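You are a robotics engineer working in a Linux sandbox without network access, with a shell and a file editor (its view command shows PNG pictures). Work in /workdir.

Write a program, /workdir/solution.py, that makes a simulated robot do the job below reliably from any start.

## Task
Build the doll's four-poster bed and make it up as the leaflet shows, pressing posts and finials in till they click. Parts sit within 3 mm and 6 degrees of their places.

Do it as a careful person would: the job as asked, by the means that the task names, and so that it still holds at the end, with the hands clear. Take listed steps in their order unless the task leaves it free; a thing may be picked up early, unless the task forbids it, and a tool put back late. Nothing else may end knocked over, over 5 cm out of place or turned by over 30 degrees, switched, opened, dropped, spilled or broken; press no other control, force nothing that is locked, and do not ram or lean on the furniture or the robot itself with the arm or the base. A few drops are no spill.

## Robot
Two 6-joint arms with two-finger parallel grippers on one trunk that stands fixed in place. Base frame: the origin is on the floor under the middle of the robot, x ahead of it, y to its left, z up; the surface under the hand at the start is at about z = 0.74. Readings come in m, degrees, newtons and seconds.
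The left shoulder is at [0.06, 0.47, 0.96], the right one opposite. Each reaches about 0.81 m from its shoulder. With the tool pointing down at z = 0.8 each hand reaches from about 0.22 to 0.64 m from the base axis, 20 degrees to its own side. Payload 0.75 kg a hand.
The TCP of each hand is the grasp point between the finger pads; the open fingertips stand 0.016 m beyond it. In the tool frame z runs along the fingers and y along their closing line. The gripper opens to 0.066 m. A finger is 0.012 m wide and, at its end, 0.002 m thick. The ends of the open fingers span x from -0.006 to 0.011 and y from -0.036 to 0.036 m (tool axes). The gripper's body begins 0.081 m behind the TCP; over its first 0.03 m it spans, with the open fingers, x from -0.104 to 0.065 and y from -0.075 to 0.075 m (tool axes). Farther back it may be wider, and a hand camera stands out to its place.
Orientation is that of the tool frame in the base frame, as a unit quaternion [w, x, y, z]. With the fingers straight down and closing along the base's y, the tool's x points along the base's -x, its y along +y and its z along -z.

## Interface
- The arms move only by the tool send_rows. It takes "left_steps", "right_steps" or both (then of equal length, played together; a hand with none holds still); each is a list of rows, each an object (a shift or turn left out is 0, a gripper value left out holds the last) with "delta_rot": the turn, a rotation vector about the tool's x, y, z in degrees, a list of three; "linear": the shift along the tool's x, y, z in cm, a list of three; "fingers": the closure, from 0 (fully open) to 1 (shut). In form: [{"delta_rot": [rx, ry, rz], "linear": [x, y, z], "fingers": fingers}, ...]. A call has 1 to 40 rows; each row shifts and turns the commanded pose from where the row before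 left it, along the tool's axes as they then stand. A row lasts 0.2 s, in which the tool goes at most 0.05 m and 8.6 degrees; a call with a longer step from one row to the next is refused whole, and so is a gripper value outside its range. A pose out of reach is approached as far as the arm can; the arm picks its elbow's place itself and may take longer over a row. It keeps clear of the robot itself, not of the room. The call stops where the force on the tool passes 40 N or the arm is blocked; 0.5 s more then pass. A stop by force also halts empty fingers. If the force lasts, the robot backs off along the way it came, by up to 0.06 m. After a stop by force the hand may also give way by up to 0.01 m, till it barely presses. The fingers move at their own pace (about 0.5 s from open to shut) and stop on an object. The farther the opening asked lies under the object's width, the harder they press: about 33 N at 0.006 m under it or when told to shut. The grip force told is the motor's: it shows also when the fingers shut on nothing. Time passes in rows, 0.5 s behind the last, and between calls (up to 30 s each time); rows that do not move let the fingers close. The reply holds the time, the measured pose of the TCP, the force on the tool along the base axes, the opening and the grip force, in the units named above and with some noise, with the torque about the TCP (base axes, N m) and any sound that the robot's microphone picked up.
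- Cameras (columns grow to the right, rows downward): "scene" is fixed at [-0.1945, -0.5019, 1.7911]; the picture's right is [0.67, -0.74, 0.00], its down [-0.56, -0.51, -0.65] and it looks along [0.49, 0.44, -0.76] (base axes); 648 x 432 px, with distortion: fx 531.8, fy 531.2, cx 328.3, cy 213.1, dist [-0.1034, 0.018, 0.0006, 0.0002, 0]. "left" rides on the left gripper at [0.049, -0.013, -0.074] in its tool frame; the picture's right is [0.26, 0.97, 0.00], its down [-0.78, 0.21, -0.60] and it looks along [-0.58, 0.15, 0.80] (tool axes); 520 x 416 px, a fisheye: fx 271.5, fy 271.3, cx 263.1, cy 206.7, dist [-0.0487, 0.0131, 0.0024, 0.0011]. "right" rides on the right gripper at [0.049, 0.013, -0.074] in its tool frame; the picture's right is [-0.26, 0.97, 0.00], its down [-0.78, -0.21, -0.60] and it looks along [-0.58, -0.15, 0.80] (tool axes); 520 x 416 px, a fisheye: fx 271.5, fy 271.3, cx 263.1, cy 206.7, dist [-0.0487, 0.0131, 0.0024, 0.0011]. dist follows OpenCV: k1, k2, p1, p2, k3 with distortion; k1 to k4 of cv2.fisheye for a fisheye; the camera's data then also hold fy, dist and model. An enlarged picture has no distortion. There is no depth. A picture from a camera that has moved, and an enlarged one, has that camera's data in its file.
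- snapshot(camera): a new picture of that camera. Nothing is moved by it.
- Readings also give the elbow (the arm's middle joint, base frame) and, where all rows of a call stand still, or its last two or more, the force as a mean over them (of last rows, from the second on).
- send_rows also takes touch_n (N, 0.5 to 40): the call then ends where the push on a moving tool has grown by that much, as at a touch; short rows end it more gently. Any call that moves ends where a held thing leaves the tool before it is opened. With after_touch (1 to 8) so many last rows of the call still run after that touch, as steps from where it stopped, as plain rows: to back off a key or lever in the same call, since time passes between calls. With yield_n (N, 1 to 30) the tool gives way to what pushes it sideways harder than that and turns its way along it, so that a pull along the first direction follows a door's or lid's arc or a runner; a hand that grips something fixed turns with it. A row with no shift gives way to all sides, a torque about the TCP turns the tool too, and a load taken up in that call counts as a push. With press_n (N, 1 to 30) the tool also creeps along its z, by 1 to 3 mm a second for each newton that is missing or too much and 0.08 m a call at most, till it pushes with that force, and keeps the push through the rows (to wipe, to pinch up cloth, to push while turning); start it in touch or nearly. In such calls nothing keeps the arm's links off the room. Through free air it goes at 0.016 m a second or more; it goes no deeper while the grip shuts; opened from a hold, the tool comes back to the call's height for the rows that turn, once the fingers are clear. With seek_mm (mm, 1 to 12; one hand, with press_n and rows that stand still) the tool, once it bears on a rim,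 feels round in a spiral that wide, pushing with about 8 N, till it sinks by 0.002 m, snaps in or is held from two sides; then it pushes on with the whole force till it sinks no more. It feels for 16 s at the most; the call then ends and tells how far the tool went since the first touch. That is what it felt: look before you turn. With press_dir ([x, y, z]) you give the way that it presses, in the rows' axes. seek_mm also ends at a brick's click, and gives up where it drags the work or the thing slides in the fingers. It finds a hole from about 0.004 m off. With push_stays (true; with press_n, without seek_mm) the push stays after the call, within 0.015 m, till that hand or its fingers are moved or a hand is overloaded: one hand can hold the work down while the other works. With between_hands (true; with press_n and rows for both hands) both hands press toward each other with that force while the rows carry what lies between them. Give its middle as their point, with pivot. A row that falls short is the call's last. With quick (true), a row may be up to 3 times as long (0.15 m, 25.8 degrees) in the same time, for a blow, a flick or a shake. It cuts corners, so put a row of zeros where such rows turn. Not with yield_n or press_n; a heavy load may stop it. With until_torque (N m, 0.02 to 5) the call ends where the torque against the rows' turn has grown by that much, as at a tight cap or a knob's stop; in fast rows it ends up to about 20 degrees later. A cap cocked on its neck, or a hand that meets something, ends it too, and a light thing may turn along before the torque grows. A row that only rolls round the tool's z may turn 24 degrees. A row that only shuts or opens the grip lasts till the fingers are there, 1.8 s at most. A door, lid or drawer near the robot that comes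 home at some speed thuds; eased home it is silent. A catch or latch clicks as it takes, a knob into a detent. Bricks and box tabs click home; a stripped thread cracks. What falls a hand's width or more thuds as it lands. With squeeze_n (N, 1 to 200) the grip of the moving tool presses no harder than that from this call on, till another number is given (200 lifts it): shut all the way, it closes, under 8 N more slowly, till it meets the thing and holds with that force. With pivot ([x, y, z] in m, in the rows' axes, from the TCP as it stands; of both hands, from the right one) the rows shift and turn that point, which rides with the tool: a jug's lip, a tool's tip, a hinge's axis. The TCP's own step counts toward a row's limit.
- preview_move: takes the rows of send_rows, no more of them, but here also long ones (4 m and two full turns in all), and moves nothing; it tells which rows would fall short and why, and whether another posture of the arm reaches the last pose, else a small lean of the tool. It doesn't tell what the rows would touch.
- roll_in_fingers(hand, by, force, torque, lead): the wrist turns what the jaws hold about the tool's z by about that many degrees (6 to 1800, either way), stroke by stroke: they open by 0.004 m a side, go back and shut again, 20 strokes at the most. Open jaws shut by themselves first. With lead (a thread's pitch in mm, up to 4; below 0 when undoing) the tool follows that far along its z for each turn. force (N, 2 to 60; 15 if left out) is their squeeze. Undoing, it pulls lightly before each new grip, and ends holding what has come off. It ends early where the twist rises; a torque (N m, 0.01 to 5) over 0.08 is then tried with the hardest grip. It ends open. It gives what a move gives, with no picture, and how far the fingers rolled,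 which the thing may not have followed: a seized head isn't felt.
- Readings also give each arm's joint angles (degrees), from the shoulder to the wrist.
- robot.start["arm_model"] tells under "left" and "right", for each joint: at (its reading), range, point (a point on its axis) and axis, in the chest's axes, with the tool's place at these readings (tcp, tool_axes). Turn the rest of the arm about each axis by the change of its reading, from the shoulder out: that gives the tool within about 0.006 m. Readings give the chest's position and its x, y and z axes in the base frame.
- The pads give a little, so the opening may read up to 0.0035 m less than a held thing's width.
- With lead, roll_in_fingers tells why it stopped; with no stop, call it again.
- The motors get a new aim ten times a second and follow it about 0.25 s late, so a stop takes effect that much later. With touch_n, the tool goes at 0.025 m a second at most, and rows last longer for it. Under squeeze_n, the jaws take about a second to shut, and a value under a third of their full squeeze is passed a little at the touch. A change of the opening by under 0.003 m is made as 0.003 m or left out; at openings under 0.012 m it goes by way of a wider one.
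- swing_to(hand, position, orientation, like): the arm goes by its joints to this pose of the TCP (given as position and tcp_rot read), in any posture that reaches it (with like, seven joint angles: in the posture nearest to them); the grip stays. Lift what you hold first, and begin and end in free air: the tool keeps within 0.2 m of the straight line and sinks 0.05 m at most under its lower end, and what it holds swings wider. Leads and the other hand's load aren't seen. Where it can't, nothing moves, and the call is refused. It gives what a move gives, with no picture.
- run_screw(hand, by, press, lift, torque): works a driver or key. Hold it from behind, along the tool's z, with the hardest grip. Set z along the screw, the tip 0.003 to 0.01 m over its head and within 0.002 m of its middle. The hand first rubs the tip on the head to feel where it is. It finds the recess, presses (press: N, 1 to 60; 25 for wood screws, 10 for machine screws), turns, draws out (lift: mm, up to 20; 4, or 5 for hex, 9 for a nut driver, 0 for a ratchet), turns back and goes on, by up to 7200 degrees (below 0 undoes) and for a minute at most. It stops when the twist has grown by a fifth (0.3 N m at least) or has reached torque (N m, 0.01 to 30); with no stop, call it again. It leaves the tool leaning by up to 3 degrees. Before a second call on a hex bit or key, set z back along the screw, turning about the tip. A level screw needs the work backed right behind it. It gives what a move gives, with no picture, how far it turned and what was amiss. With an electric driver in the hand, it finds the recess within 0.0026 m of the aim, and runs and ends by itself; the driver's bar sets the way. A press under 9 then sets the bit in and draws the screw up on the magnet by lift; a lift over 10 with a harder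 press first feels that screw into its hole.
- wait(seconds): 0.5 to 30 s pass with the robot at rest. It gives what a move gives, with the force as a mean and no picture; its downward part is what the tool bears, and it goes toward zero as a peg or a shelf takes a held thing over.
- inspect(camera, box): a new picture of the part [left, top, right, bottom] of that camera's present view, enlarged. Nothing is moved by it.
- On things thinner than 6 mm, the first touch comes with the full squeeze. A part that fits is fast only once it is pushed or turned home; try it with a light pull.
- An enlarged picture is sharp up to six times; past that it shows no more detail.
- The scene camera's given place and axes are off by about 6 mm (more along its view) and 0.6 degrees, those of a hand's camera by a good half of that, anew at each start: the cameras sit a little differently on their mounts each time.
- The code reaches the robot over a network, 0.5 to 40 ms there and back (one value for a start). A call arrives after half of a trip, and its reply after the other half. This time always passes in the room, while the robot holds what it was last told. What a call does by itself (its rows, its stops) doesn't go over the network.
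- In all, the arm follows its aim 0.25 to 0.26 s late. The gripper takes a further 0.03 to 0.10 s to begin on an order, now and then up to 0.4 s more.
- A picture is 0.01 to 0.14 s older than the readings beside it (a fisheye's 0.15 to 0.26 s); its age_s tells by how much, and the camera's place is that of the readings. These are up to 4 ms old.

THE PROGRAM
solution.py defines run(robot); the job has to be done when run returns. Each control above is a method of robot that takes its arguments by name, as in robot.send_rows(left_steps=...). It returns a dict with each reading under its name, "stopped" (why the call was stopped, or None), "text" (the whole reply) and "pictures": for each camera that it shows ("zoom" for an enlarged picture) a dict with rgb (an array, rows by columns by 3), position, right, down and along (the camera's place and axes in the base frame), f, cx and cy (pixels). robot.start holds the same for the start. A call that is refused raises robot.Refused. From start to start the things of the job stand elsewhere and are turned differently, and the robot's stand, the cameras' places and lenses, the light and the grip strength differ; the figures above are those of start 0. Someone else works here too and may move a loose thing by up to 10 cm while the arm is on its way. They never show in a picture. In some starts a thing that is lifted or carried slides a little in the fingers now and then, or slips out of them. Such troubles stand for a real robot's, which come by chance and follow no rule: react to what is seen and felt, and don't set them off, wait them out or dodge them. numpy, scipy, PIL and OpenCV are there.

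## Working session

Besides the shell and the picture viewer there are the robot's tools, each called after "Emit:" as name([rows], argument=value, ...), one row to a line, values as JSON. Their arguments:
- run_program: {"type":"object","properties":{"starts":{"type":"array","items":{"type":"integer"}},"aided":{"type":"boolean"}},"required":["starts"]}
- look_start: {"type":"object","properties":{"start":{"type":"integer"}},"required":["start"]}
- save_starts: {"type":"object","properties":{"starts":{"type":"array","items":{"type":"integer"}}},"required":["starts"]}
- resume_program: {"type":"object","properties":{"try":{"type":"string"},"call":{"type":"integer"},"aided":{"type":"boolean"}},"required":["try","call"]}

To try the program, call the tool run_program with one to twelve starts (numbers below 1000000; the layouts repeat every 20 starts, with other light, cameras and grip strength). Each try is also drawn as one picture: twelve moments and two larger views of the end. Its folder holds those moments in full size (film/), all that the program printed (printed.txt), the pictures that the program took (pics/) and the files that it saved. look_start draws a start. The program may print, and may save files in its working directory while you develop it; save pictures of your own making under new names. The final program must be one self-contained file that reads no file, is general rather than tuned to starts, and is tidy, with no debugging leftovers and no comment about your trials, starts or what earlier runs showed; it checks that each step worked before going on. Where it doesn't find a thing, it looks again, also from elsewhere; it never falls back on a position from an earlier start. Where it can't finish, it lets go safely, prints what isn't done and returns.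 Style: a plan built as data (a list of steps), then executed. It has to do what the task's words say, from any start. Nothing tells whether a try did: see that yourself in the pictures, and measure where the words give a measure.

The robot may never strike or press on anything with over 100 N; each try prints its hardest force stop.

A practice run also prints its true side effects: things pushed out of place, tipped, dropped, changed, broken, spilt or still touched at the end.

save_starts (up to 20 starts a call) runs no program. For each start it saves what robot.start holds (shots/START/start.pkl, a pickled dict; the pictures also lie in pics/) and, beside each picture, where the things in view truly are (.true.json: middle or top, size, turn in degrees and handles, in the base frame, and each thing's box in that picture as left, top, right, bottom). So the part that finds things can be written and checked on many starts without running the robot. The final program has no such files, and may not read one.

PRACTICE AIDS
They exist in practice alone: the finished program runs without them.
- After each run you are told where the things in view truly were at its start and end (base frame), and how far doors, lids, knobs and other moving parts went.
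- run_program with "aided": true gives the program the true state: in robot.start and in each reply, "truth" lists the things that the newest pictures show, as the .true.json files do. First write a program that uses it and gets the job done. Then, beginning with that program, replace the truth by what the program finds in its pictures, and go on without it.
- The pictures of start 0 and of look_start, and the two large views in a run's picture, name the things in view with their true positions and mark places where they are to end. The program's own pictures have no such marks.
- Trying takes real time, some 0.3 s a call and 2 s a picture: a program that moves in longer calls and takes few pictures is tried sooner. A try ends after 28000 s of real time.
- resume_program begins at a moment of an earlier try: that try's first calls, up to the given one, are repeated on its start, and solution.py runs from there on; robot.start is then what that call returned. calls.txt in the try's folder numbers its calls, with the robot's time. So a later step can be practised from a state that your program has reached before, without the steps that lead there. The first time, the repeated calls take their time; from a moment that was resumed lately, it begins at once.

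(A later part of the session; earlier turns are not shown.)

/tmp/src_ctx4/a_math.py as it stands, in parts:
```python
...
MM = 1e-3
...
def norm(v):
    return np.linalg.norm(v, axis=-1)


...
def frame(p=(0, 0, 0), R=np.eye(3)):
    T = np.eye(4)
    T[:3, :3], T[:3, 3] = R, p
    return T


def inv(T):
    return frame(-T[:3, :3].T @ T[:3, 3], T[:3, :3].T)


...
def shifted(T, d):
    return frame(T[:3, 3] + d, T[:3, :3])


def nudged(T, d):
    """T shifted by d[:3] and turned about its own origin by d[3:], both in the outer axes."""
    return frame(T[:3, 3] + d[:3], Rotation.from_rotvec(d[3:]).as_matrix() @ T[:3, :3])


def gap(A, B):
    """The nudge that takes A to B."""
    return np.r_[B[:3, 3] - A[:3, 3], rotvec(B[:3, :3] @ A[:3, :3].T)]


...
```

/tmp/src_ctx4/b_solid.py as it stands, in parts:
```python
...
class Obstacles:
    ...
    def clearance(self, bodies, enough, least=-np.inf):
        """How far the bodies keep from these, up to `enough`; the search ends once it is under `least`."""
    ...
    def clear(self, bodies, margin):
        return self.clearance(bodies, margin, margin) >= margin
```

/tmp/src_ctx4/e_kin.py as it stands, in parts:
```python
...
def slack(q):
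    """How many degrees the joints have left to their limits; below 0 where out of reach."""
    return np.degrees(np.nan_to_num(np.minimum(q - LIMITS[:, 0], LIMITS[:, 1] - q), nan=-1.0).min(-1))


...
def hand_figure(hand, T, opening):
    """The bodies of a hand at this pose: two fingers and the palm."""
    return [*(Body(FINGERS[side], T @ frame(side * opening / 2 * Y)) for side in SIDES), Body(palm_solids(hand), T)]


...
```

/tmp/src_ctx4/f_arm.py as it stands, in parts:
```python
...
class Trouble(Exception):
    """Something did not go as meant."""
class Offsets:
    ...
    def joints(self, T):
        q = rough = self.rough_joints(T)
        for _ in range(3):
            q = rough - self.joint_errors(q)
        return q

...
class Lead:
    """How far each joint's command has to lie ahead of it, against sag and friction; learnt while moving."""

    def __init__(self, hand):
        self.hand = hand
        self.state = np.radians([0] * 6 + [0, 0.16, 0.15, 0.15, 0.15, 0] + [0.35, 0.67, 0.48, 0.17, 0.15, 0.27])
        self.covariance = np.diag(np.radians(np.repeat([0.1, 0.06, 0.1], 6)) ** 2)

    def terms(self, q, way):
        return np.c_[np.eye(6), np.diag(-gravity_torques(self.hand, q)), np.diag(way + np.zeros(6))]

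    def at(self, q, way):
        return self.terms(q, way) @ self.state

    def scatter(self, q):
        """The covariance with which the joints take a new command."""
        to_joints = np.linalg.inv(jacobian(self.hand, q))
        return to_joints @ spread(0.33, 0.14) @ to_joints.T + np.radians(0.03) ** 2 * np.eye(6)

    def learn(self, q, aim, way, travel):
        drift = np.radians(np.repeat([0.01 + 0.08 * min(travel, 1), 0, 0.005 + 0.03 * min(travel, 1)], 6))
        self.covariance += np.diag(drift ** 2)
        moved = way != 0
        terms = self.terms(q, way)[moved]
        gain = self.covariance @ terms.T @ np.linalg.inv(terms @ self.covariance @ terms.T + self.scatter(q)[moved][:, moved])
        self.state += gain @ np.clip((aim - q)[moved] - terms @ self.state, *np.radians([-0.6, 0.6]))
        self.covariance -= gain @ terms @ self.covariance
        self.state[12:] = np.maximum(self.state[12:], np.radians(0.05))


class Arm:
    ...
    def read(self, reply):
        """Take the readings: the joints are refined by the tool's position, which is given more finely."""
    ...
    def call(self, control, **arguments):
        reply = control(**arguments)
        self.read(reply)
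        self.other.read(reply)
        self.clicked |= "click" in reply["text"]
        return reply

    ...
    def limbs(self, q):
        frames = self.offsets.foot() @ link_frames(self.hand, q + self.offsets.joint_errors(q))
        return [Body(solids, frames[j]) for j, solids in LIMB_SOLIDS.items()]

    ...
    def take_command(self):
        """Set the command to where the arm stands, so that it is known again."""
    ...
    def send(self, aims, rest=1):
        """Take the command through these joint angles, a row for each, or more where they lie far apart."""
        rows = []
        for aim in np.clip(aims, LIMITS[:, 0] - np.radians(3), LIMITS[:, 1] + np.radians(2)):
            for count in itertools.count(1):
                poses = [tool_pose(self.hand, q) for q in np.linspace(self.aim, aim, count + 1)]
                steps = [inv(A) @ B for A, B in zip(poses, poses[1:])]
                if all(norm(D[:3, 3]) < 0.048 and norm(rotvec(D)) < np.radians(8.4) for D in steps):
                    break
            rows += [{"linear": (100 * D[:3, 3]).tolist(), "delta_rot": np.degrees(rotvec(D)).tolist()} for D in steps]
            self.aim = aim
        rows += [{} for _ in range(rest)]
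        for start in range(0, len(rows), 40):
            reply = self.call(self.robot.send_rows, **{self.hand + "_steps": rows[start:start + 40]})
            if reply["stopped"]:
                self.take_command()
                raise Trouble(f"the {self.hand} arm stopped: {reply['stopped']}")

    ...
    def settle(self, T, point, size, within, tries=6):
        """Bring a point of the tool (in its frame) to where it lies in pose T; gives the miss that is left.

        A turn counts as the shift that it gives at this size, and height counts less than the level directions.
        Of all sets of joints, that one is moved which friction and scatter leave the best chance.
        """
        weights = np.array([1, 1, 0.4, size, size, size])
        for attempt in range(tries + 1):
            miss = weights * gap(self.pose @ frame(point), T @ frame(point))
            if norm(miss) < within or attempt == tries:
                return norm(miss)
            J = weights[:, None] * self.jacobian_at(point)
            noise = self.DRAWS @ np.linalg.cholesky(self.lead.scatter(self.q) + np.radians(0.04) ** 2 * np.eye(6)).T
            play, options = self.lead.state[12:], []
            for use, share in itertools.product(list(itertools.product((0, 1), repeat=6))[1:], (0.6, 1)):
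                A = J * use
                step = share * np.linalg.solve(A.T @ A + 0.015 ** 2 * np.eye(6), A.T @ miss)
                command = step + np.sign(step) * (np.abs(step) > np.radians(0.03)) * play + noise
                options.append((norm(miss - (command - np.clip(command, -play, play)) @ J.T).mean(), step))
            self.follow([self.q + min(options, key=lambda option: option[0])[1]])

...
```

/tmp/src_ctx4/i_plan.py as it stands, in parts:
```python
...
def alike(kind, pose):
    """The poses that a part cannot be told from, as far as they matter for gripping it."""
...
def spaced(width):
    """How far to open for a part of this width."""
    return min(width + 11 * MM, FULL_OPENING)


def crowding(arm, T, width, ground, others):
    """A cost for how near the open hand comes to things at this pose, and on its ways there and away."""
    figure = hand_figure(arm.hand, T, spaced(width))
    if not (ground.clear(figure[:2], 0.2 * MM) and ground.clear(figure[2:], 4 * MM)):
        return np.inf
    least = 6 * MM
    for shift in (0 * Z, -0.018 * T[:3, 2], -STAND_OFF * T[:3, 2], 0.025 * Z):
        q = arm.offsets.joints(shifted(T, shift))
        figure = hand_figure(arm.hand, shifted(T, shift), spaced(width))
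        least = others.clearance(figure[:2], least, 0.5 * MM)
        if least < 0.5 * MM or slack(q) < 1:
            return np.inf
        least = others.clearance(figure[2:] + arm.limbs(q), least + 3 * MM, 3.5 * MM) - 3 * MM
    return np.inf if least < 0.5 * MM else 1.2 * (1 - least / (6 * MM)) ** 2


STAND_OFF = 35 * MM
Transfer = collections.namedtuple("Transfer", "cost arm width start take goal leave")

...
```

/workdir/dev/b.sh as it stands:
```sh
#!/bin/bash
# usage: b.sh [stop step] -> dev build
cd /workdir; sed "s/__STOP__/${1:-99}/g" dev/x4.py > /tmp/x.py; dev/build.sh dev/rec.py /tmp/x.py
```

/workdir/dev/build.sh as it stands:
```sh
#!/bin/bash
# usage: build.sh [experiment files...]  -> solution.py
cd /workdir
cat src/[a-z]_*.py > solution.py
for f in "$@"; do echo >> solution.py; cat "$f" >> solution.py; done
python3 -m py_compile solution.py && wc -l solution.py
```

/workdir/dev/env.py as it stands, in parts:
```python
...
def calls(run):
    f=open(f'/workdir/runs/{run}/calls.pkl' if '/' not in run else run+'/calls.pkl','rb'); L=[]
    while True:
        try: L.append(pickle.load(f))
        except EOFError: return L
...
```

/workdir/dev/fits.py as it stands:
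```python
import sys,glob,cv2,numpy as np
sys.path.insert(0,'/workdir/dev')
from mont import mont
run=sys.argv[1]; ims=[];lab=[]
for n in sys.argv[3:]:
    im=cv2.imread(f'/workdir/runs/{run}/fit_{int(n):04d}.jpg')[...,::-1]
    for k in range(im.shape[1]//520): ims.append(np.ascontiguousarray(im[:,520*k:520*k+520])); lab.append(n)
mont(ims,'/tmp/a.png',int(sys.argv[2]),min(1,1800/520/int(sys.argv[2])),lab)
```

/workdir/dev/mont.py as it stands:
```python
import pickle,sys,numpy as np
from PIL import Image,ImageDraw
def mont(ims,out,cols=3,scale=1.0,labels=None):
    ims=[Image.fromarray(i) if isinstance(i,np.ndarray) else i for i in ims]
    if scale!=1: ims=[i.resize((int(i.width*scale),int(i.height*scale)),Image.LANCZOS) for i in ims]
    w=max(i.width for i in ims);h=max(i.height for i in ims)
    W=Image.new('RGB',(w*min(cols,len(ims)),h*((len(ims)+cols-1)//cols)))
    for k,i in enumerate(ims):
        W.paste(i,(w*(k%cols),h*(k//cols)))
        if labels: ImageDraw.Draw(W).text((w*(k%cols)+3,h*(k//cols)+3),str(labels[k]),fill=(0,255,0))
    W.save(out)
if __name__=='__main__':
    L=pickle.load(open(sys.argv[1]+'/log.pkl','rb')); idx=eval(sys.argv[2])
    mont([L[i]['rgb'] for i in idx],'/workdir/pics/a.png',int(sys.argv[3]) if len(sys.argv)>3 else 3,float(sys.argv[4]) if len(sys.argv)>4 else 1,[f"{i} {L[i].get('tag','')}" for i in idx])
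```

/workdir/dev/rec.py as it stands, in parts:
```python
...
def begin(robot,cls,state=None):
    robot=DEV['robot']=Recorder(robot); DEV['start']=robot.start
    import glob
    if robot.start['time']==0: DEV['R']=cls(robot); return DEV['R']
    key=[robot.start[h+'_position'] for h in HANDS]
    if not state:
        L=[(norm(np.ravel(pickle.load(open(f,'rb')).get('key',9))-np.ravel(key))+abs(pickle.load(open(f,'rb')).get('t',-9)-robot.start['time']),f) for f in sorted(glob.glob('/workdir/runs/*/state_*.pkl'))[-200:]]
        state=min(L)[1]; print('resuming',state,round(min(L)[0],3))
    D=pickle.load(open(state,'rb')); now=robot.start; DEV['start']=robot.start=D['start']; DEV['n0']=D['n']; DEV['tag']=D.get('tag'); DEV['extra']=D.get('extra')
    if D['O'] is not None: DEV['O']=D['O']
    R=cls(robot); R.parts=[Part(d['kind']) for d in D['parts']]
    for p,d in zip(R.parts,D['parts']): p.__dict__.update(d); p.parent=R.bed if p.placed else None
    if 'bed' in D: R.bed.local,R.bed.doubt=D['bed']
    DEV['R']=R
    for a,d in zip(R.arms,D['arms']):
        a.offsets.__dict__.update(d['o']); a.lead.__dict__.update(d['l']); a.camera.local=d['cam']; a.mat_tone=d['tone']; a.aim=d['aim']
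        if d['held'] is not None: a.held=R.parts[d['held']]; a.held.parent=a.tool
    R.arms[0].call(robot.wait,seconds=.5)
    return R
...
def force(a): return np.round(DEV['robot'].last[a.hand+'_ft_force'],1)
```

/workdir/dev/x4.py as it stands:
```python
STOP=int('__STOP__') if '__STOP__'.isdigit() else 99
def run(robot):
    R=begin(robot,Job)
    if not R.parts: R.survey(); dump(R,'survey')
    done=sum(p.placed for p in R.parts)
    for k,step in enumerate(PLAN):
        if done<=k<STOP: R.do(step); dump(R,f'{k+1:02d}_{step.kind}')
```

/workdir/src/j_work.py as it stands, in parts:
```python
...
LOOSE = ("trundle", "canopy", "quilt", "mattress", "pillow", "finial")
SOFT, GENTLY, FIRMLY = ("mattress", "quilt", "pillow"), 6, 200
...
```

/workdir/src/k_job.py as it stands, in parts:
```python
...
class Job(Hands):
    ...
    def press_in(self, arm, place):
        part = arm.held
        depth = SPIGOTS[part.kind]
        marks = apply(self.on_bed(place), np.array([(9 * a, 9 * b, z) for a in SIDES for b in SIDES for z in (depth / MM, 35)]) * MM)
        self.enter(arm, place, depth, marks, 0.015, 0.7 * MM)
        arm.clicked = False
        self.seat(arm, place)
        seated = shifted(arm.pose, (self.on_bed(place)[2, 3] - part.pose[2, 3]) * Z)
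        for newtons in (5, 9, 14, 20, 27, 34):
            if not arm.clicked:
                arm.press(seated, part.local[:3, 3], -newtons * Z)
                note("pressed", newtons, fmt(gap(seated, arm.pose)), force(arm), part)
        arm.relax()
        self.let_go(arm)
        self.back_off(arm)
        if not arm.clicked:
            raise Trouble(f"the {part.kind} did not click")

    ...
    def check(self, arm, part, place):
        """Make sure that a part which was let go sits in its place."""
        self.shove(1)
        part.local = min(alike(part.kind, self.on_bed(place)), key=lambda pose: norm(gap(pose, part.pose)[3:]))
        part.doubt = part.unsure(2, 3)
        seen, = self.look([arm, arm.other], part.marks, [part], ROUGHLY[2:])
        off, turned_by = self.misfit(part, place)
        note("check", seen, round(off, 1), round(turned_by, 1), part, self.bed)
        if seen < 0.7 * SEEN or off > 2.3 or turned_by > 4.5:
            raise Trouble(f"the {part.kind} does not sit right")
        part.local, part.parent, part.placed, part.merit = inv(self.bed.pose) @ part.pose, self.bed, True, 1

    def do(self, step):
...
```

View /tmp/a.png

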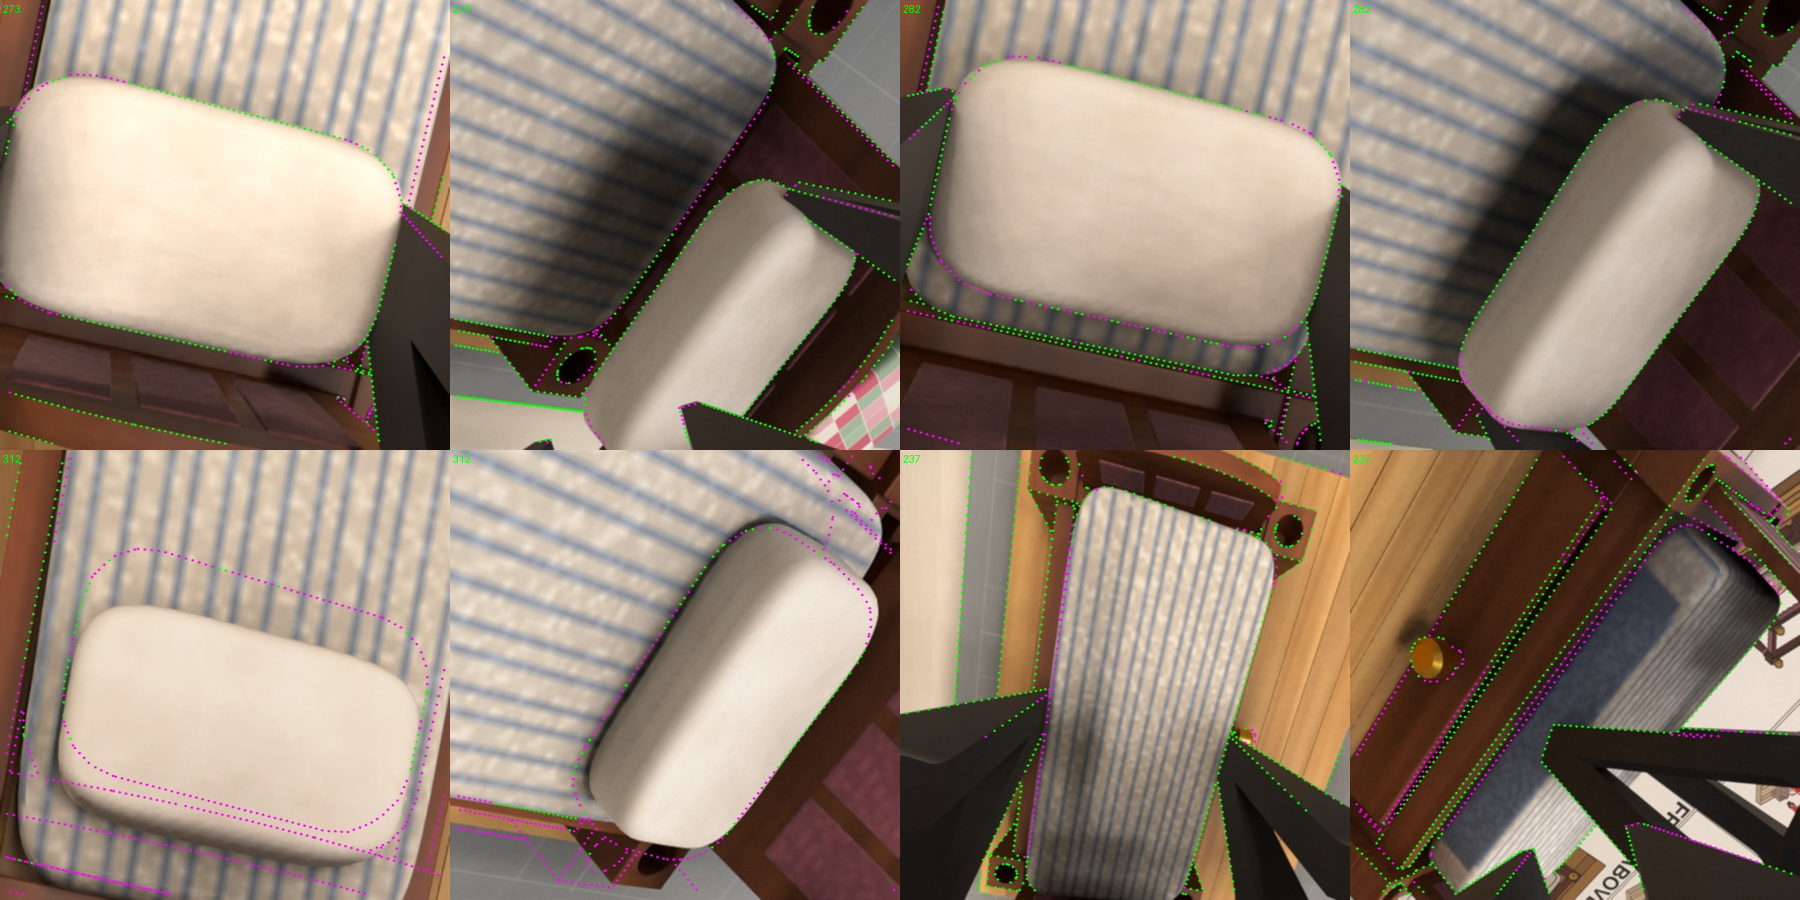

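```bash
cd /workdir; cat > /tmp/sub.py <<'E'
def sub(f,a,b,n=1):
    f='/workdir/'+f; s=open(f).read(); assert s.count(a)>=1,(f,a); open(f,'w').write(s.replace(a,b) if n==0 else s.replace(a,b,n))
def cut(f,a,b,new):
    f='/workdir/'+f; s=open(f).read(); i=s.index(a); j=s.index(b,i) if b else len(s); open(f,'w').write(s[:i]+new+s[j:])
E
python3 - <<'E'
exec(open('/tmp/sub.py').read())
cut('src/i_plan.py','def crowding','STAND_OFF = ','''def crowding(arm, T, width, ground, others):
    """A cost for how near the hand, shut on the part or open, comes to things at this pose and on its ways there and away."""
    figure = hand_figure(arm.hand, T, spaced(width))
    if not (ground.clear(figure[:2], 0.2 * MM) and ground.clear(figure[2:], 4 * MM)):
        return np.inf
    least = 6 * MM
    for shift, opening in [(0 * Z, spaced(width)), (0 * Z, width), (0.025 * Z, width),
                           (-0.018 * T[:3, 2], spaced(width)), (-STAND_OFF * T[:3, 2], spaced(width))]:
        q = arm.offsets.joints(shifted(T, shift))
        figure = hand_figure(arm.hand, shifted(T, shift), opening)
        least = others.clearance(figure[:2], least, 0.5 * MM)
        if least < 0.5 * MM or slack(q) < 1:
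            return np.inf
        least = others.clearance(figure[2:] + arm.limbs(q), least + 3 * MM, 3.5 * MM) - 3 * MM
    return np.inf if least < 0.5 * MM else 1.2 * (1 - least / (6 * MM)) ** 2


''')
sub('src/f_arm.py','''        self.state[12:] = np.maximum(self.state[12:], np.radians(0.05))''','''        self.state[12:] = np.clip(self.state[12:], np.radians(0.05), self.FRICTION + np.radians(0.4))''')
sub('src/f_arm.py','''learnt while moving."""

    def __init__(self, hand):
        self.hand = hand
        self.state = np.radians([0] * 6 + [0, 0.16, 0.15, 0.15, 0.15, 0] + [0.35, 0.67, 0.48, 0.17, 0.15, 0.27])
''','''learnt while moving."""
    SAG, FRICTION = np.radians([[0, 0.16, 0.15, 0.15, 0.15, 0], [0.35, 0.67, 0.48, 0.17, 0.15, 0.27]])

    def __init__(self, hand):
        self.hand, self.state = hand, np.r_[np.zeros(6), self.SAG, self.FRICTION]
''')
sub('src/f_arm.py','''            if reply["stopped"]:
                self.take_command()
                raise Trouble(f"the {self.hand} arm stopped: {reply['stopped']}")''','''            if reply["stopped"] or "out of reach" in reply["text"]:
                self.take_command()
                raise Trouble(f"the {self.hand} arm stopped: {reply['stopped'] or 'out of reach'}")''')
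sub('src/f_arm.py','''        weights = np.array([1, 1, 0.4, size, size, size])
        for attempt in range(tries + 1):
            miss = weights * gap(self.pose @ frame(point), T @ frame(point))
            if norm(miss) < within or attempt == tries:
                return norm(miss)
''','''        weights, least = np.array([1, 1, 0.4, size, size, size]), np.inf
        for attempt in range(tries + 1):
            miss = weights * gap(self.pose @ frame(point), T @ frame(point))
            least = min(least, norm(miss))
            if attempt == 3 and least > 2.5 * MM:
                raise Trouble(f"something is in the {self.hand} hand's way")
            if norm(miss) < within or attempt == tries:
                return norm(miss)
''')
sub('src/k_job.py','''        part.local, part.parent, part.placed, part.merit = inv(self.bed.pose) @ part.pose, self.bed, True, 1
''','''        seen = inv(self.bed.pose) @ part.pose
        part.local = min(alike(part.kind, place), key=lambda pose: norm(gap(pose, seen)[3:]))
        if part.kind in LOOSE[:1] + SOFT:
            part.local = nudged(part.local, gap(part.local, seen) * [1, 1, 0, 0, 0, 1])
        part.parent, part.placed, part.merit = self.bed, True, 1
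''')
sub('dev/rec.py',"    if 'bed' in D:","    for p in R.parts:\n        if p.placed and p.kind=='trundle': p.local=at(63.4,0,17.6)\n    if 'bed' in D:")
E
dev/b.sh
```

```text
1903 solution.py
```

Emit:
resume_program(try="025_start41", call=248, aided=true)

```text
start 41: the program crashed; ended at 624 s after 137 calls; force stops 0; side effects: none; picture: runs/026_start41/film.png
truly, at the start (base frame, m): linen trundle middle [0.334, 0.065, 0.758], turned 4.0 degrees; headboard middle [0.34, 0.205, 0.777], turned -90.0 degrees; footboard middle [0.34, -0.165, 0.766], turned -90.0 degrees; striped mattress middle [0.449, 0.213, 0.758], turned -5.0 degrees; patchwork quilt middle [0.573, 0.326, 0.753], turned -23.0 degrees; bed pillow middle [0.283, 0.302, 0.753], turned -65.0 degrees; canopy frame middle [0.44, -0.21, 0.757], turned -90.0 degrees; bed post middle [0.545, -0.145, 0.808], turned -90.0 degrees; bed post middle [0.545, -0.203, 0.808], turned -90.0 degrees; bed post middle [0.545, -0.261, 0.808], turned -90.0 degrees; bed post middle [0.545, -0.319, 0.808], turned -90.0 degrees; brass finial middle [0.56, 0.161, 0.755], turned 71.0 degrees; brass finial middle [0.278, 0.154, 0.746], turned 175.0 degrees; brass finial middle [0.367, -0.296, 0.755], turned 178.0 degrees; brass finial middle [0.363, -0.258, 0.755], turned -26.0 degrees; grey project board middle [0.45, 0.02, 0.751], turned -90.0 degrees
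truly, at the end (base frame, m): linen trundle middle [0.514, 0.02, 0.776], turned -90.0 degrees; headboard middle [0.526, 0.09, 0.815], turned -180.0 degrees; footboard middle [0.526, -0.048, 0.804], turned 0.0 degrees; striped mattress middle [0.525, 0.02, 0.797], turned 89.0 degrees; patchwork quilt middle [0.525, 0.003, 0.81], turned -90.0 degrees; bed pillow middle [0.525, 0.064, 0.812], turned 90.0 degrees; canopy frame middle [0.44, -0.21, 0.757], turned -90.0 degrees; bed post middle [0.562, -0.048, 0.847], turned -76.0 degrees; bed post middle [0.545, -0.203, 0.808], turned -90.0 degrees; bed post middle [0.545, -0.261, 0.808], turned -90.0 degrees; bed post middle [0.545, -0.319, 0.808], turned -90.0 degrees; brass finial middle [0.561, 0.161, 0.755], turned -17.0 degrees; brass finial middle [0.278, 0.154, 0.746], turned 175.0 degrees; brass finial middle [0.367, -0.292, 0.755], turned 88.0 degrees; brass finial middle [0.365, -0.255, 0.755], turned 63.0 degrees; bed frame middle [0.505, 0.02, 0.774], turned -90.0 degrees
9.3mm 10.0mm
[352 575] in hand 0.62 post@[  94.  -165.5   83.8] yaw-13.7 tilt1.8 (true [  95 -165   82] 0 1) bed@[54.7 -0.1 25. ] yaw0.2 tilt0.0 (true [55  0 25] 0 0)
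[358 587] in hand 0.94 post@[113.7 -67.5 120.7] yaw-0.8 tilt0.3 (true [114 -67 121] 13 0) bed@[54.8 -0.1 25. ] yaw0.2 tilt0.0 (true [55  0 25] 0 0)
[359 590] brought [-1.3 -1.4 -3.2] [-0.05  0.22 -0.15] [ 3.1  4.  -1.5]
[368 596] align 0.75 [-0.5  0.6 -1.2] [ 0.16 -0.12 -0.51] changed [ 0.1  0.  -0.3] [-0.11  0.13 -0.26] post@[111.5 -67.3 109.6] yaw-0.2 tilt0.2 (true [111 -67 110] 14 0) bed@[54.8 -0.1 25. ] yaw0.3 tilt0.0 (true [55  0 25] 0 0)
[371 601] settled 0.3mm [-0.2 -0.1  1. ] [ 0.14 -0.22 -0.6 ]
[372 603] brought [0.  0.4 1.6] [ 0.1  -0.18 -0.1 ] [0.8 0.5 1.5]
[375 604] entered? 0.76 [ 0.1 -0.  -4.1] [ 0.05 -0.12 -0.35] post@[112.1 -67.8 104.6] yaw-0.0 tilt0.1 (true [112 -68 105] 15 0) bed@[54.8 -0.  25. ] yaw0.3 tilt0.0 (true [55  0 25] 0 0)
[376 607] brought [ 1.2 -0.6  3. ] [-0.08 -0.24 -0.16] [-0.8 -0.2  1.8]
[377 608] pressed 5 [-0.  -0.   1.5] [ 0.36  0.04 -0.36] [0.4 0.5 2.6] post@[113.1 -68.1  98.8] yaw-0.5 tilt0.5 (true [113 -68  99] 14 1)
[378 610] pressed 9 [0.2 0.4 1.1] [ 0.28 -0.16  0.01] [-0.5 -0.1  8.6] post@[113.4 -67.7  98.4] yaw-0.2 tilt0.6 (true [113 -68  99] 14 1)
[379 612] pressed 14 [-0.3  0.6  0.9] [0.32 0.04 0.03] [ 1.   1.5 12.5] post@[112.8 -67.5  98.1] yaw-0.2 tilt0.4 (true [112 -68  98] 14 0)
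  [132 614.6] heard: snap
[380 615] pressed 20 [-1.1  0.3 -0.3] [ 0.55  0.07 -0.08] [ 2.3  2.3 16.6] post@[111.9 -67.6  96.9] yaw-0.3 tilt0.6 (true [112 -68  98] 14 0)
[381 617] pressed 27 [-3.3  0.3 -7.6] [ 0.38  1.15 -0.1 ] [ 3.3  0.9 18.4] post@[109.2 -67.8  89.4] yaw-0.3 tilt0.9 (true [111 -68  98] 14 1)
[382 620] pressed 34 [-3.9  0.2 -9.3] [ 0.42  1.16 -0.16] [ 5.5  4.8 23. ] post@[108.6 -67.9  87.8] yaw-0.3 tilt0.9 (true [111 -68  98] 14 1)
Traceback (most recent call last):
  File "solution.py", line 1903, in run
    if done<=k<STOP: R.do(step); dump(R,f'{k+1:02d}_{step.kind}')
                     ~~~~^^^^^^
  File "solution.py", line 1800, in do
    step.how(self, arm, ending)
    ~~~~~~~~^^^^^^^^^^^^^^^^^^^
  File "solution.py", line 1763, in press_in
    raise Trouble(f"the {part.kind} did not click")
<run_path>.Trouble: the post did not click
```

```bash
cd /workdir; ls /tmp/sub.py; cut -c1-250 runs/026_start41/printed.txt | head -48; ls runs/026_start41 | grep state
```

```text
/tmp/sub.py
resuming /workdir/runs/025_start41/state_04_mattress.pkl 0.101
[255 416] examined 0.64 pillow@[-167.2  281.9    4.7] yaw28.9 tilt21.2 (true [-167  282    4] 25 21)
[255 416] plan left 2.35 True 18 11
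[259 426] seen 0.54 pillow@[-167.3  281.9    4.7] yaw-151.5 tilt21.2 (true [-167  282    4] 25 21)
[262 429] seen 0.68 pillow@[-167.4  282.     4.8] yaw-151.6 tilt21.2 (true [-167  282    4] 25 21)
[264 432] gripped 0.9mm 42.7mm 44.0mm
[267 434] in hand 0.62 pillow@[-167.   282.    30.8] yaw-151.9 tilt21.2 (true [-166  282   30] 25 21) bed@[54.8  0.1 25. ] yaw0.1 tilt0.0
[274 454] in hand 0.74 pillow@[78.7 43.8 86.8] yaw0.1 tilt4.4 (true [79 44 86] 180 4) bed@[54.7  0.2 25. ] yaw0.2 tilt0.0 (true [55  0 25] 0 0)
[282 461] align 0.48 [0.1 0.4 0. ] [ 0.41 -0.17  0.08] changed [-0.3  0.   0.2] [-0.15 -0.06  0.03] pillow@[75.2 44.9 68.6] yaw0.2 tilt4.2 (true [76 46 68] 180 4) bed@[54.7  0.2 25. ] yaw0.2 tilt0.0 (true [55  0 25] 0 0)
[283 465] brought [-0.4 -0.6 -0.7] [-0.37  0.05  0.  ] [ 0.4 -0.6  4.7]
[288 468] check 0.84 1.30 2.20 pillow@[75.1 44.1 64. ] yaw0.5 tilt2.2 (true [76 44 63] 181 0) bed@[55.  -0.1 25. ] yaw0.1 tilt0.0 (true [55  0 25] 0 0)
DUMP 05_pillow call 288
[294 479] examined 0.51 quilt@[122.3 305.9   5.4] yaw66.9 tilt0.1 (true [123 306   4] 67 0)
[294 479] plan left 2.90 True 20 23
[298 486] seen 0.48 quilt@[122.5 305.9   5.2] yaw-113.1 tilt0.3 (true [123 306   4] 67 0)
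[301 489] seen 0.44 quilt@[122.6 305.9   5.1] yaw-113.1 tilt0.3 (true [123 306   4] 67 0)
[306 495] gripped 0.9mm 55.1mm 56.0mm
[309 497] in hand 0.54 quilt@[124.4 308.   30.4] yaw-113.0 tilt0.8 (true [125 308  29] 67 1) bed@[55.  -0.1 25. ] yaw0.1 tilt0.0 (true [55  0 25] 0 0)
[316 516] in hand 0.58 quilt@[ 72.5 -17.9  75.5] yaw179.4 tilt12.4 (true [ 72 -17  75] 0 12) bed@[54.8 -0.1 25. ] yaw0.1 tilt0.0 (true [55  0 25] 0 0)
[325 526] align 0.49 [ 0.5 -0.  -0.5] [-0.02 -0.11 -0.06] changed [-0.4  0.1  0. ] [ 0.07 -0.05 -0.09] quilt@[ 74.9 -16.5  70.8] yaw-180.0 tilt12.1 (true [ 75 -16  70] 0 12) bed@[54.9 -0.2 25. ] yaw0.1 tilt0.0 (true [55  0 25] 0 0)
[326 531] brought [-0.  -0.6  1.8] [-0.18 -0.03 -0.01] [-0.2 -0.2  0.7]
[331 534] check 0.61 0.80 0.60 quilt@[ 75.6 -17.5  61.5] yaw-179.5 tilt0.6 (true [ 75 -17  61] 0 0) bed@[54.7 -0.5 25. ] yaw0.3 tilt0.0 (true [55  0 25] 0 0)
DUMP 06_quilt call 331
[337 548] examined 0.76 post@[  94.6 -165.3   59.5] yaw0.1 tilt0.1 (true [  95 -165   59] 0 0)
[337 548] plan right 0.61 True 50 50
[342 565] seen 0.40 post@[  94.7 -165.    60.1] yaw-14.8 tilt0.2 (true [  95 -165   59] 0 0)
[345 568] seen 0.55 post@[  94.5 -165.    60.5] yaw-15.0 tilt0.4 (true [  95 -165   59] 0 0)
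[349 572] gripped 0.9mm 9.3mm 10.0mm
[352 575] in hand 0.62 post@[  94.  -165.5   83.8] yaw-13.7 tilt1.8 (true [  95 -165   82] 0 1) bed@[54.7 -0.1 25. ] yaw0.2 tilt0.0 (true [55  0 25] 0 0)
[358 587] in hand 0.94 post@[113.7 -67.5 120.7] yaw-0.8 tilt0.3 (true [114 -67 121] 13 0) bed@[54.8 -0.1 25. ] yaw0.2 tilt0.0 (true [55  0 25] 0 0)
[359 590] brought [-1.3 -1.4 -3.2] [-0.05  0.22 -0.15] [ 3.1  4.  -1.5]
[368 596] align 0.75 [-0.5  0.6 -1.2] [ 0.16 -0.12 -0.51] changed [ 0.1  0.  -0.3] [-0.11  0.13 -0.26] post@[111.5 -67.3 109.6] yaw-0.2 tilt0.2 (true [111 -67 110] 14 0) bed@[54.8 -0.1 25. ] yaw0.3 tilt0.0 (true [55  0 25] 0 0)
[371 601] settled 0.3mm [-0.2 -0.1  1. ] [ 0.14 -0.22 -0.6 ]
[372 603] brought [0.  0.4 1.6] [ 0.1  -0.18 -0.1 ] [0.8 0.5 1.5]
[375 604] entered? 0.76 [ 0.1 -0.  -4.1] [ 0.05 -0.12 -0.35] post@[112.1 -67.8 104.6] yaw-0.0 tilt0.1 (true [112 -68 105] 15 0) bed@[54.8 -0.  25. ] yaw0.3 tilt0.0 (true [55  0 25] 0 0)
[376 607] brought [ 1.2 -0.6  3. ] [-0.08 -0.24 -0.16] [-0.8 -0.2  1.8]
[377 608] pressed 5 [-0.  -0.   1.5] [ 0.36  0.04 -0.36] [0.4 0.5 2.6] post@[113.1 -68.1  98.8] yaw-0.5 tilt0.5 (true [113 -68  99] 14 1)
[378 610] pressed 9 [0.2 0.4 1.1] [ 0.28 -0.16  0.01] [-0.5 -0.1  8.6] post@[113.4 -67.7  98.4] yaw-0.2 tilt0.6 (true [113 -68  99] 14 1)
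[379 612] pressed 14 [-0.3  0.6  0.9] [0.32 0.04 0.03] [ 1.   1.5 12.5] post@[112.8 -67.5  98.1] yaw-0.2 tilt0.4 (true [112 -68  98] 14 0)
  [132 614.6] heard: snap
[380 615] pressed 20 [-1.1  0.3 -0.3] [ 0.55  0.07 -0.08] [ 2.3  2.3 16.6] post@[111.9 -67.6  96.9] yaw-0.3 tilt0.6 (true [112 -68  98] 14 0)
[381 617] pressed 27 [-3.3  0.3 -7.6] [ 0.38  1.15 -0.1 ] [ 3.3  0.9 18.4] post@[109.2 -67.8  89.4] yaw-0.3 tilt0.9 (true [111 -68  98] 14 1)
[382 620] pressed 34 [-3.9  0.2 -9.3] [ 0.42  1.16 -0.16] [ 5.5  4.8 23. ] post@[108.6 -67.9  87.8] yaw-0.3 tilt0.9 (true [111 -68  98] 14 1)
Traceback (most recent call last):
state_05_pillow.pkl
state_06_quilt.pkl
```

View /workdir/runs/026_start41/film.png

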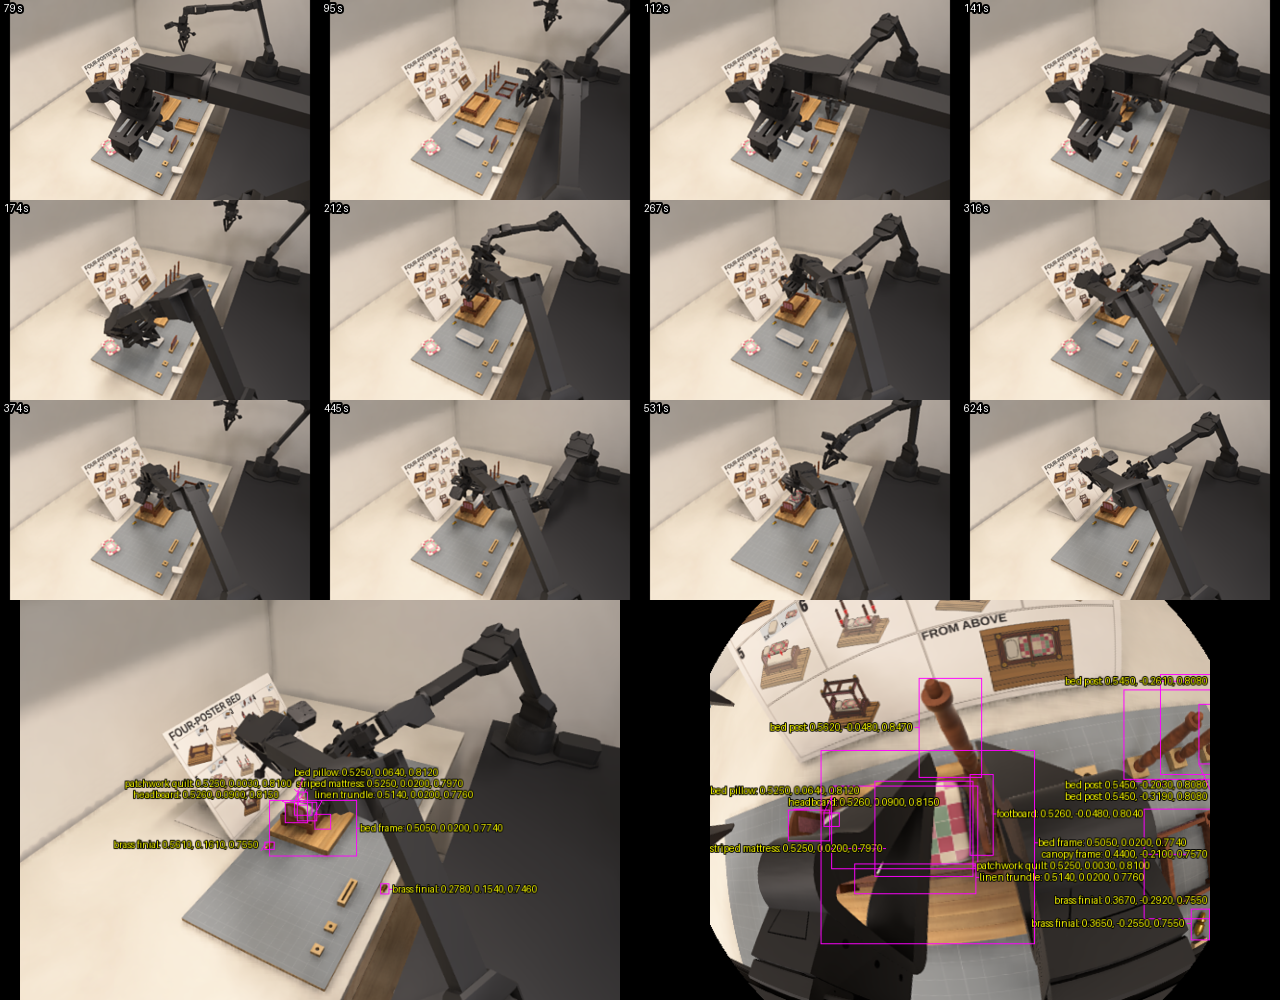

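```bash
cd /workdir; python3 - <<'E'
exec(open('/workdir/dev/env.py').read())
L=calls('026_start41')
for k in list(range(100,104))+list(range(126,138)):
    n,a,r=L[k]
    if 'right_width' in r: print(k+248,n,r['time'],r['right_width'],r['right_grip_force'],r['right_ft_force'],r['right_torque'],r['right_joint angles'])
print(L[132][2]['text'])
print(L[132][2].keys())
E
python3 dev/fits.py 026_start41 4 345 358 368 375
```

```text
348 send_rows 571.4 0.0211 0.1 [1.3, 1.8, -1.0] [0.03, 0.01, -0.02] [48.5, 41.3, 0.0, 84.9, -65.1, 46.9, -76.5]
349 send_rows 572.3 0.0093 32.8 [0.4, 2.4, -0.3] [0.01, -0.01, 0.01] [48.5, 41.2, 0.0, 84.9, -65.1, 46.9, -76.5]
350 send_rows 573.8 0.0093 33.1 [1.0, -0.7, -2.0] [0.03, -0.06, 0.04] [48.5, 38.7, 0.0, 84.7, -62.9, 48.0, -79.6]
351 wait 574.9 0.0093 33.3 [-0.8, -0.3, -1.9] [0.07, -0.03, 0.02] [48.5, 38.7, 0.0, 84.7, -62.9, 48.0, -79.6]
376 send_rows 606.9 0.0093 32.8 [-0.8, -0.2, 1.8] [-0.07, 0.1, -0.04] [51.7, 47.1, 0.0, 64.9, -55.7, 45.7, -100.0]
377 send_rows 608.2 0.0093 32.9 [0.4, 0.5, 2.6] [-0.04, 0.04, 0.0] [51.7, 47.1, 0.0, 64.8, -55.6, 45.8, -99.6]
378 send_rows 610.1 0.0093 33.5 [-0.5, -0.1, 8.6] [0.07, -0.15, 0.02] [51.7, 47.1, 0.0, 65.0, -56.0, 45.4, -99.5]
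379 send_rows 612.2 0.0093 33.3 [1.0, 1.5, 12.5] [-0.01, -0.17, -0.01] [51.7, 47.1, 0.0, 65.0, -55.7, 45.4, -99.7]
380 send_rows 614.6 0.0093 33.3 [2.3, 2.3, 16.6] [0.07, -0.19, 0.04] [51.7, 47.0, 0.0, 65.4, -55.9, 45.2, -99.1]
381 send_rows 617.1 0.0095 33.0 [3.3, 0.9, 18.4] [0.12, -0.28, 0.1] [51.7, 47.5, 0.0, 65.4, -54.8, 45.2, -99.7]
382 send_rows 619.6 0.0096 33.2 [5.5, 4.8, 23.0] [0.12, -0.28, 0.03] [51.8, 47.5, 0.0, 65.6, -55.0, 45.1, -99.3]
383 send_rows 621.0 0.0096 33.0 [0.6, 0.8, -2.2] [0.01, 0.07, 0.04] [51.7, 47.5, 0.0, 65.7, -55.0, 45.1, -99.4]
384 send_rows 621.9 0.0186 0.1 [-0.2, -0.1, -0.7] [0.05, 0.0, 0.03] [51.7, 47.5, 0.0, 65.7, -54.8, 45.2, -99.4]
385 send_rows 623.6 0.0186 0.0 [2.7, 4.4, -0.8] [0.04, 0.05, 0.03] [54.0, 42.3, 0.0, 71.2, -55.3, 46.9, -97.5]
time: 614.6
left_position: [0.5537, 0.0719, 0.9373]
left_tcp_rot: [0.336, 0.807, 0.466, -0.14]
left_ft_force: [-0.9, 0.8, 1.3]
left_mean force: [-1.13, 0.57, 0.42]
left_torque: [0.02, 0.03, 0.05]
left_width: 0.0641
left_grip_force: 0.1
left_joint angles: [29.0, 43.3, 0.0, 56.9, 39.9, 58.3, -106.1]
left_elbow: [0.2781, 0.349, 1.1368]
right_position: [0.5467, -0.0427, 0.8793]
right_tcp_rot: [0.0, 0.904, 0.032, 0.426]
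right_ft_force: [2.3, 2.3, 16.6]
right_mean force: [2.12, 2.63, 16.38]
right_torque: [0.07, -0.19, 0.04]
right_width: 0.0093
right_grip_force: 33.3
right_joint angles: [51.7, 47.0, 0.0, 65.4, -55.9, 45.2, -99.1]
right_elbow: [0.221, -0.266, 1.1209]
right joints allow a turn about the tool's z of: [270.0, -70.0]
chest position: [-0.0003, 0.0, 0.96]
chest axes: [[1.0, 0.0, 0.0003], [0.0, 1.0, -0.0001], [-0.0003, 0.0001, 1.0]]
heard: snap
dict_keys(['stopped', 'text', 'time', 'left_position', 'left_tcp_rot', 'left_ft_force', 'left_mean force', 'left_torque', 'left_width', 'left_grip_force', 'left_joint angles', 'left_elbow', 'right_position', 'right_tcp_rot', 'right_ft_force', 'right_mean force', 'right_torque', 'right_width', 'right_grip_force', 'right_joint angles', 'right_elbow', "right joints allow a turn about the tool's z of", 'chest position', 'chest axes', 'heard', 'truth', 'pictures'])
```

View /tmp/a.png

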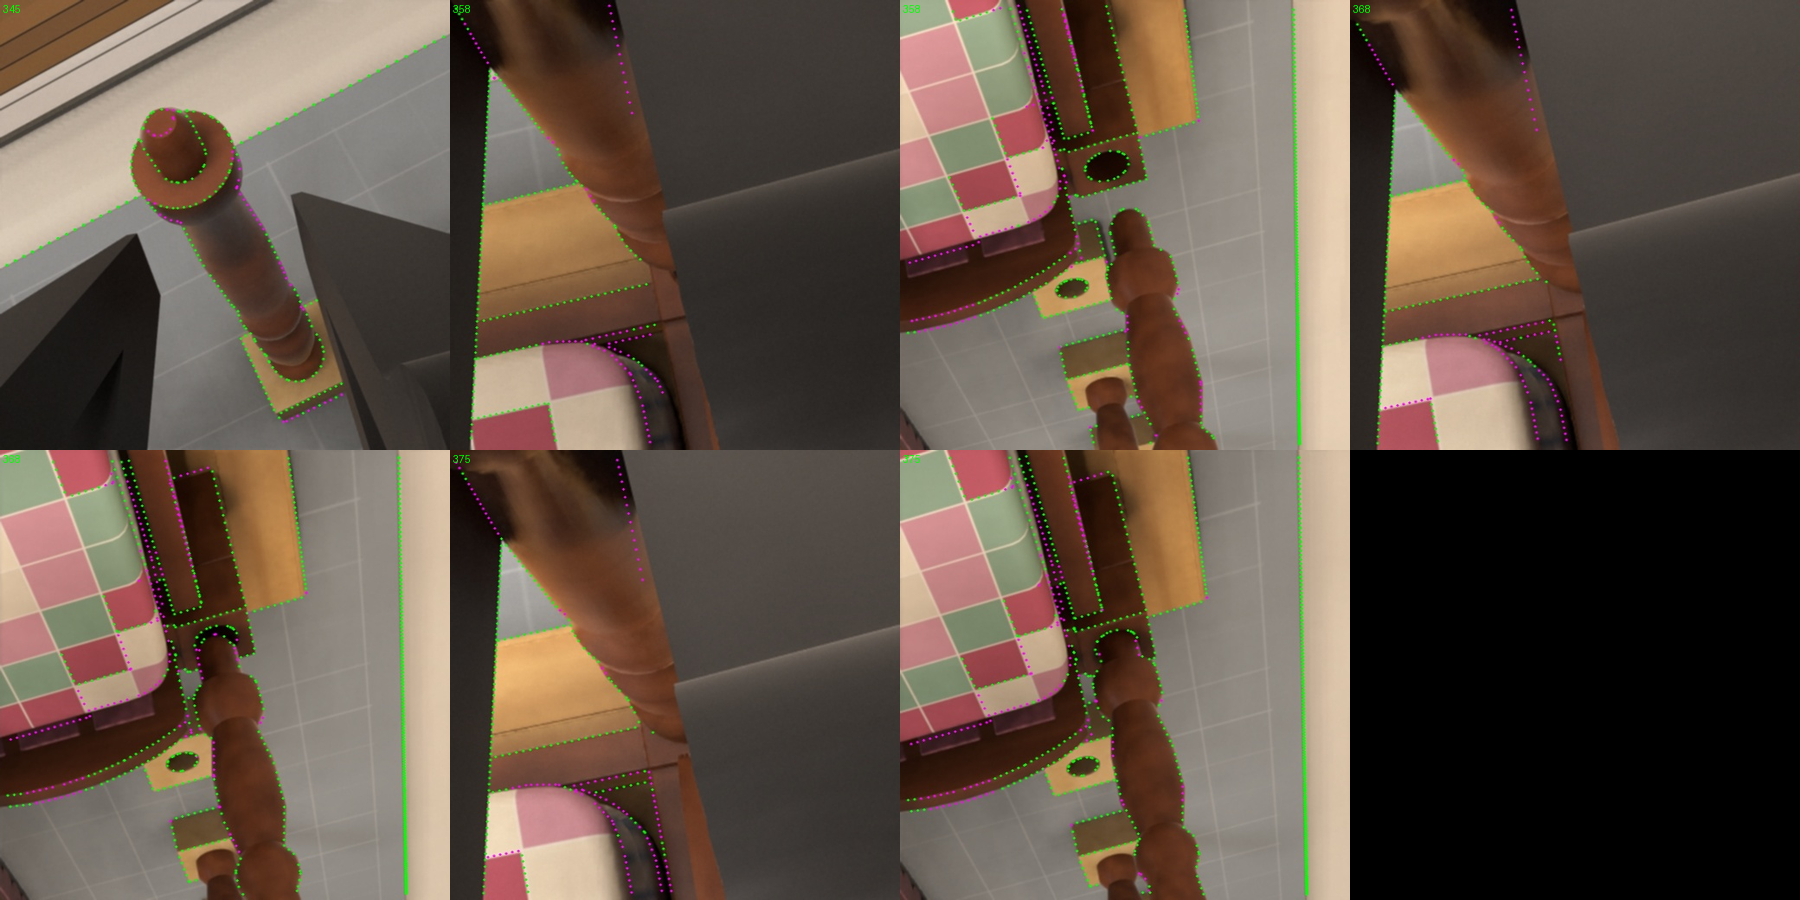

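```bash
cd /workdir; python3 - <<'E'
exec(open('/tmp/sub.py').read())
sub('src/f_arm.py','''self.clicked |= "click" in reply["text"]''','''self.clicked |= any(sound in str(reply.get("heard")) for sound in ("click", "snap"))''')
sub('src/k_job.py','(5, 9, 14, 20, 27, 34)','(6, 10, 13, 16, 19, 23, 28, 34)')
sub('src/k_job.py','force(arm), part)\n        arm.relax','force(arm), arm.opening, part)\n        arm.relax')
E
dev/b.sh
```

```text
1903 solution.py
```

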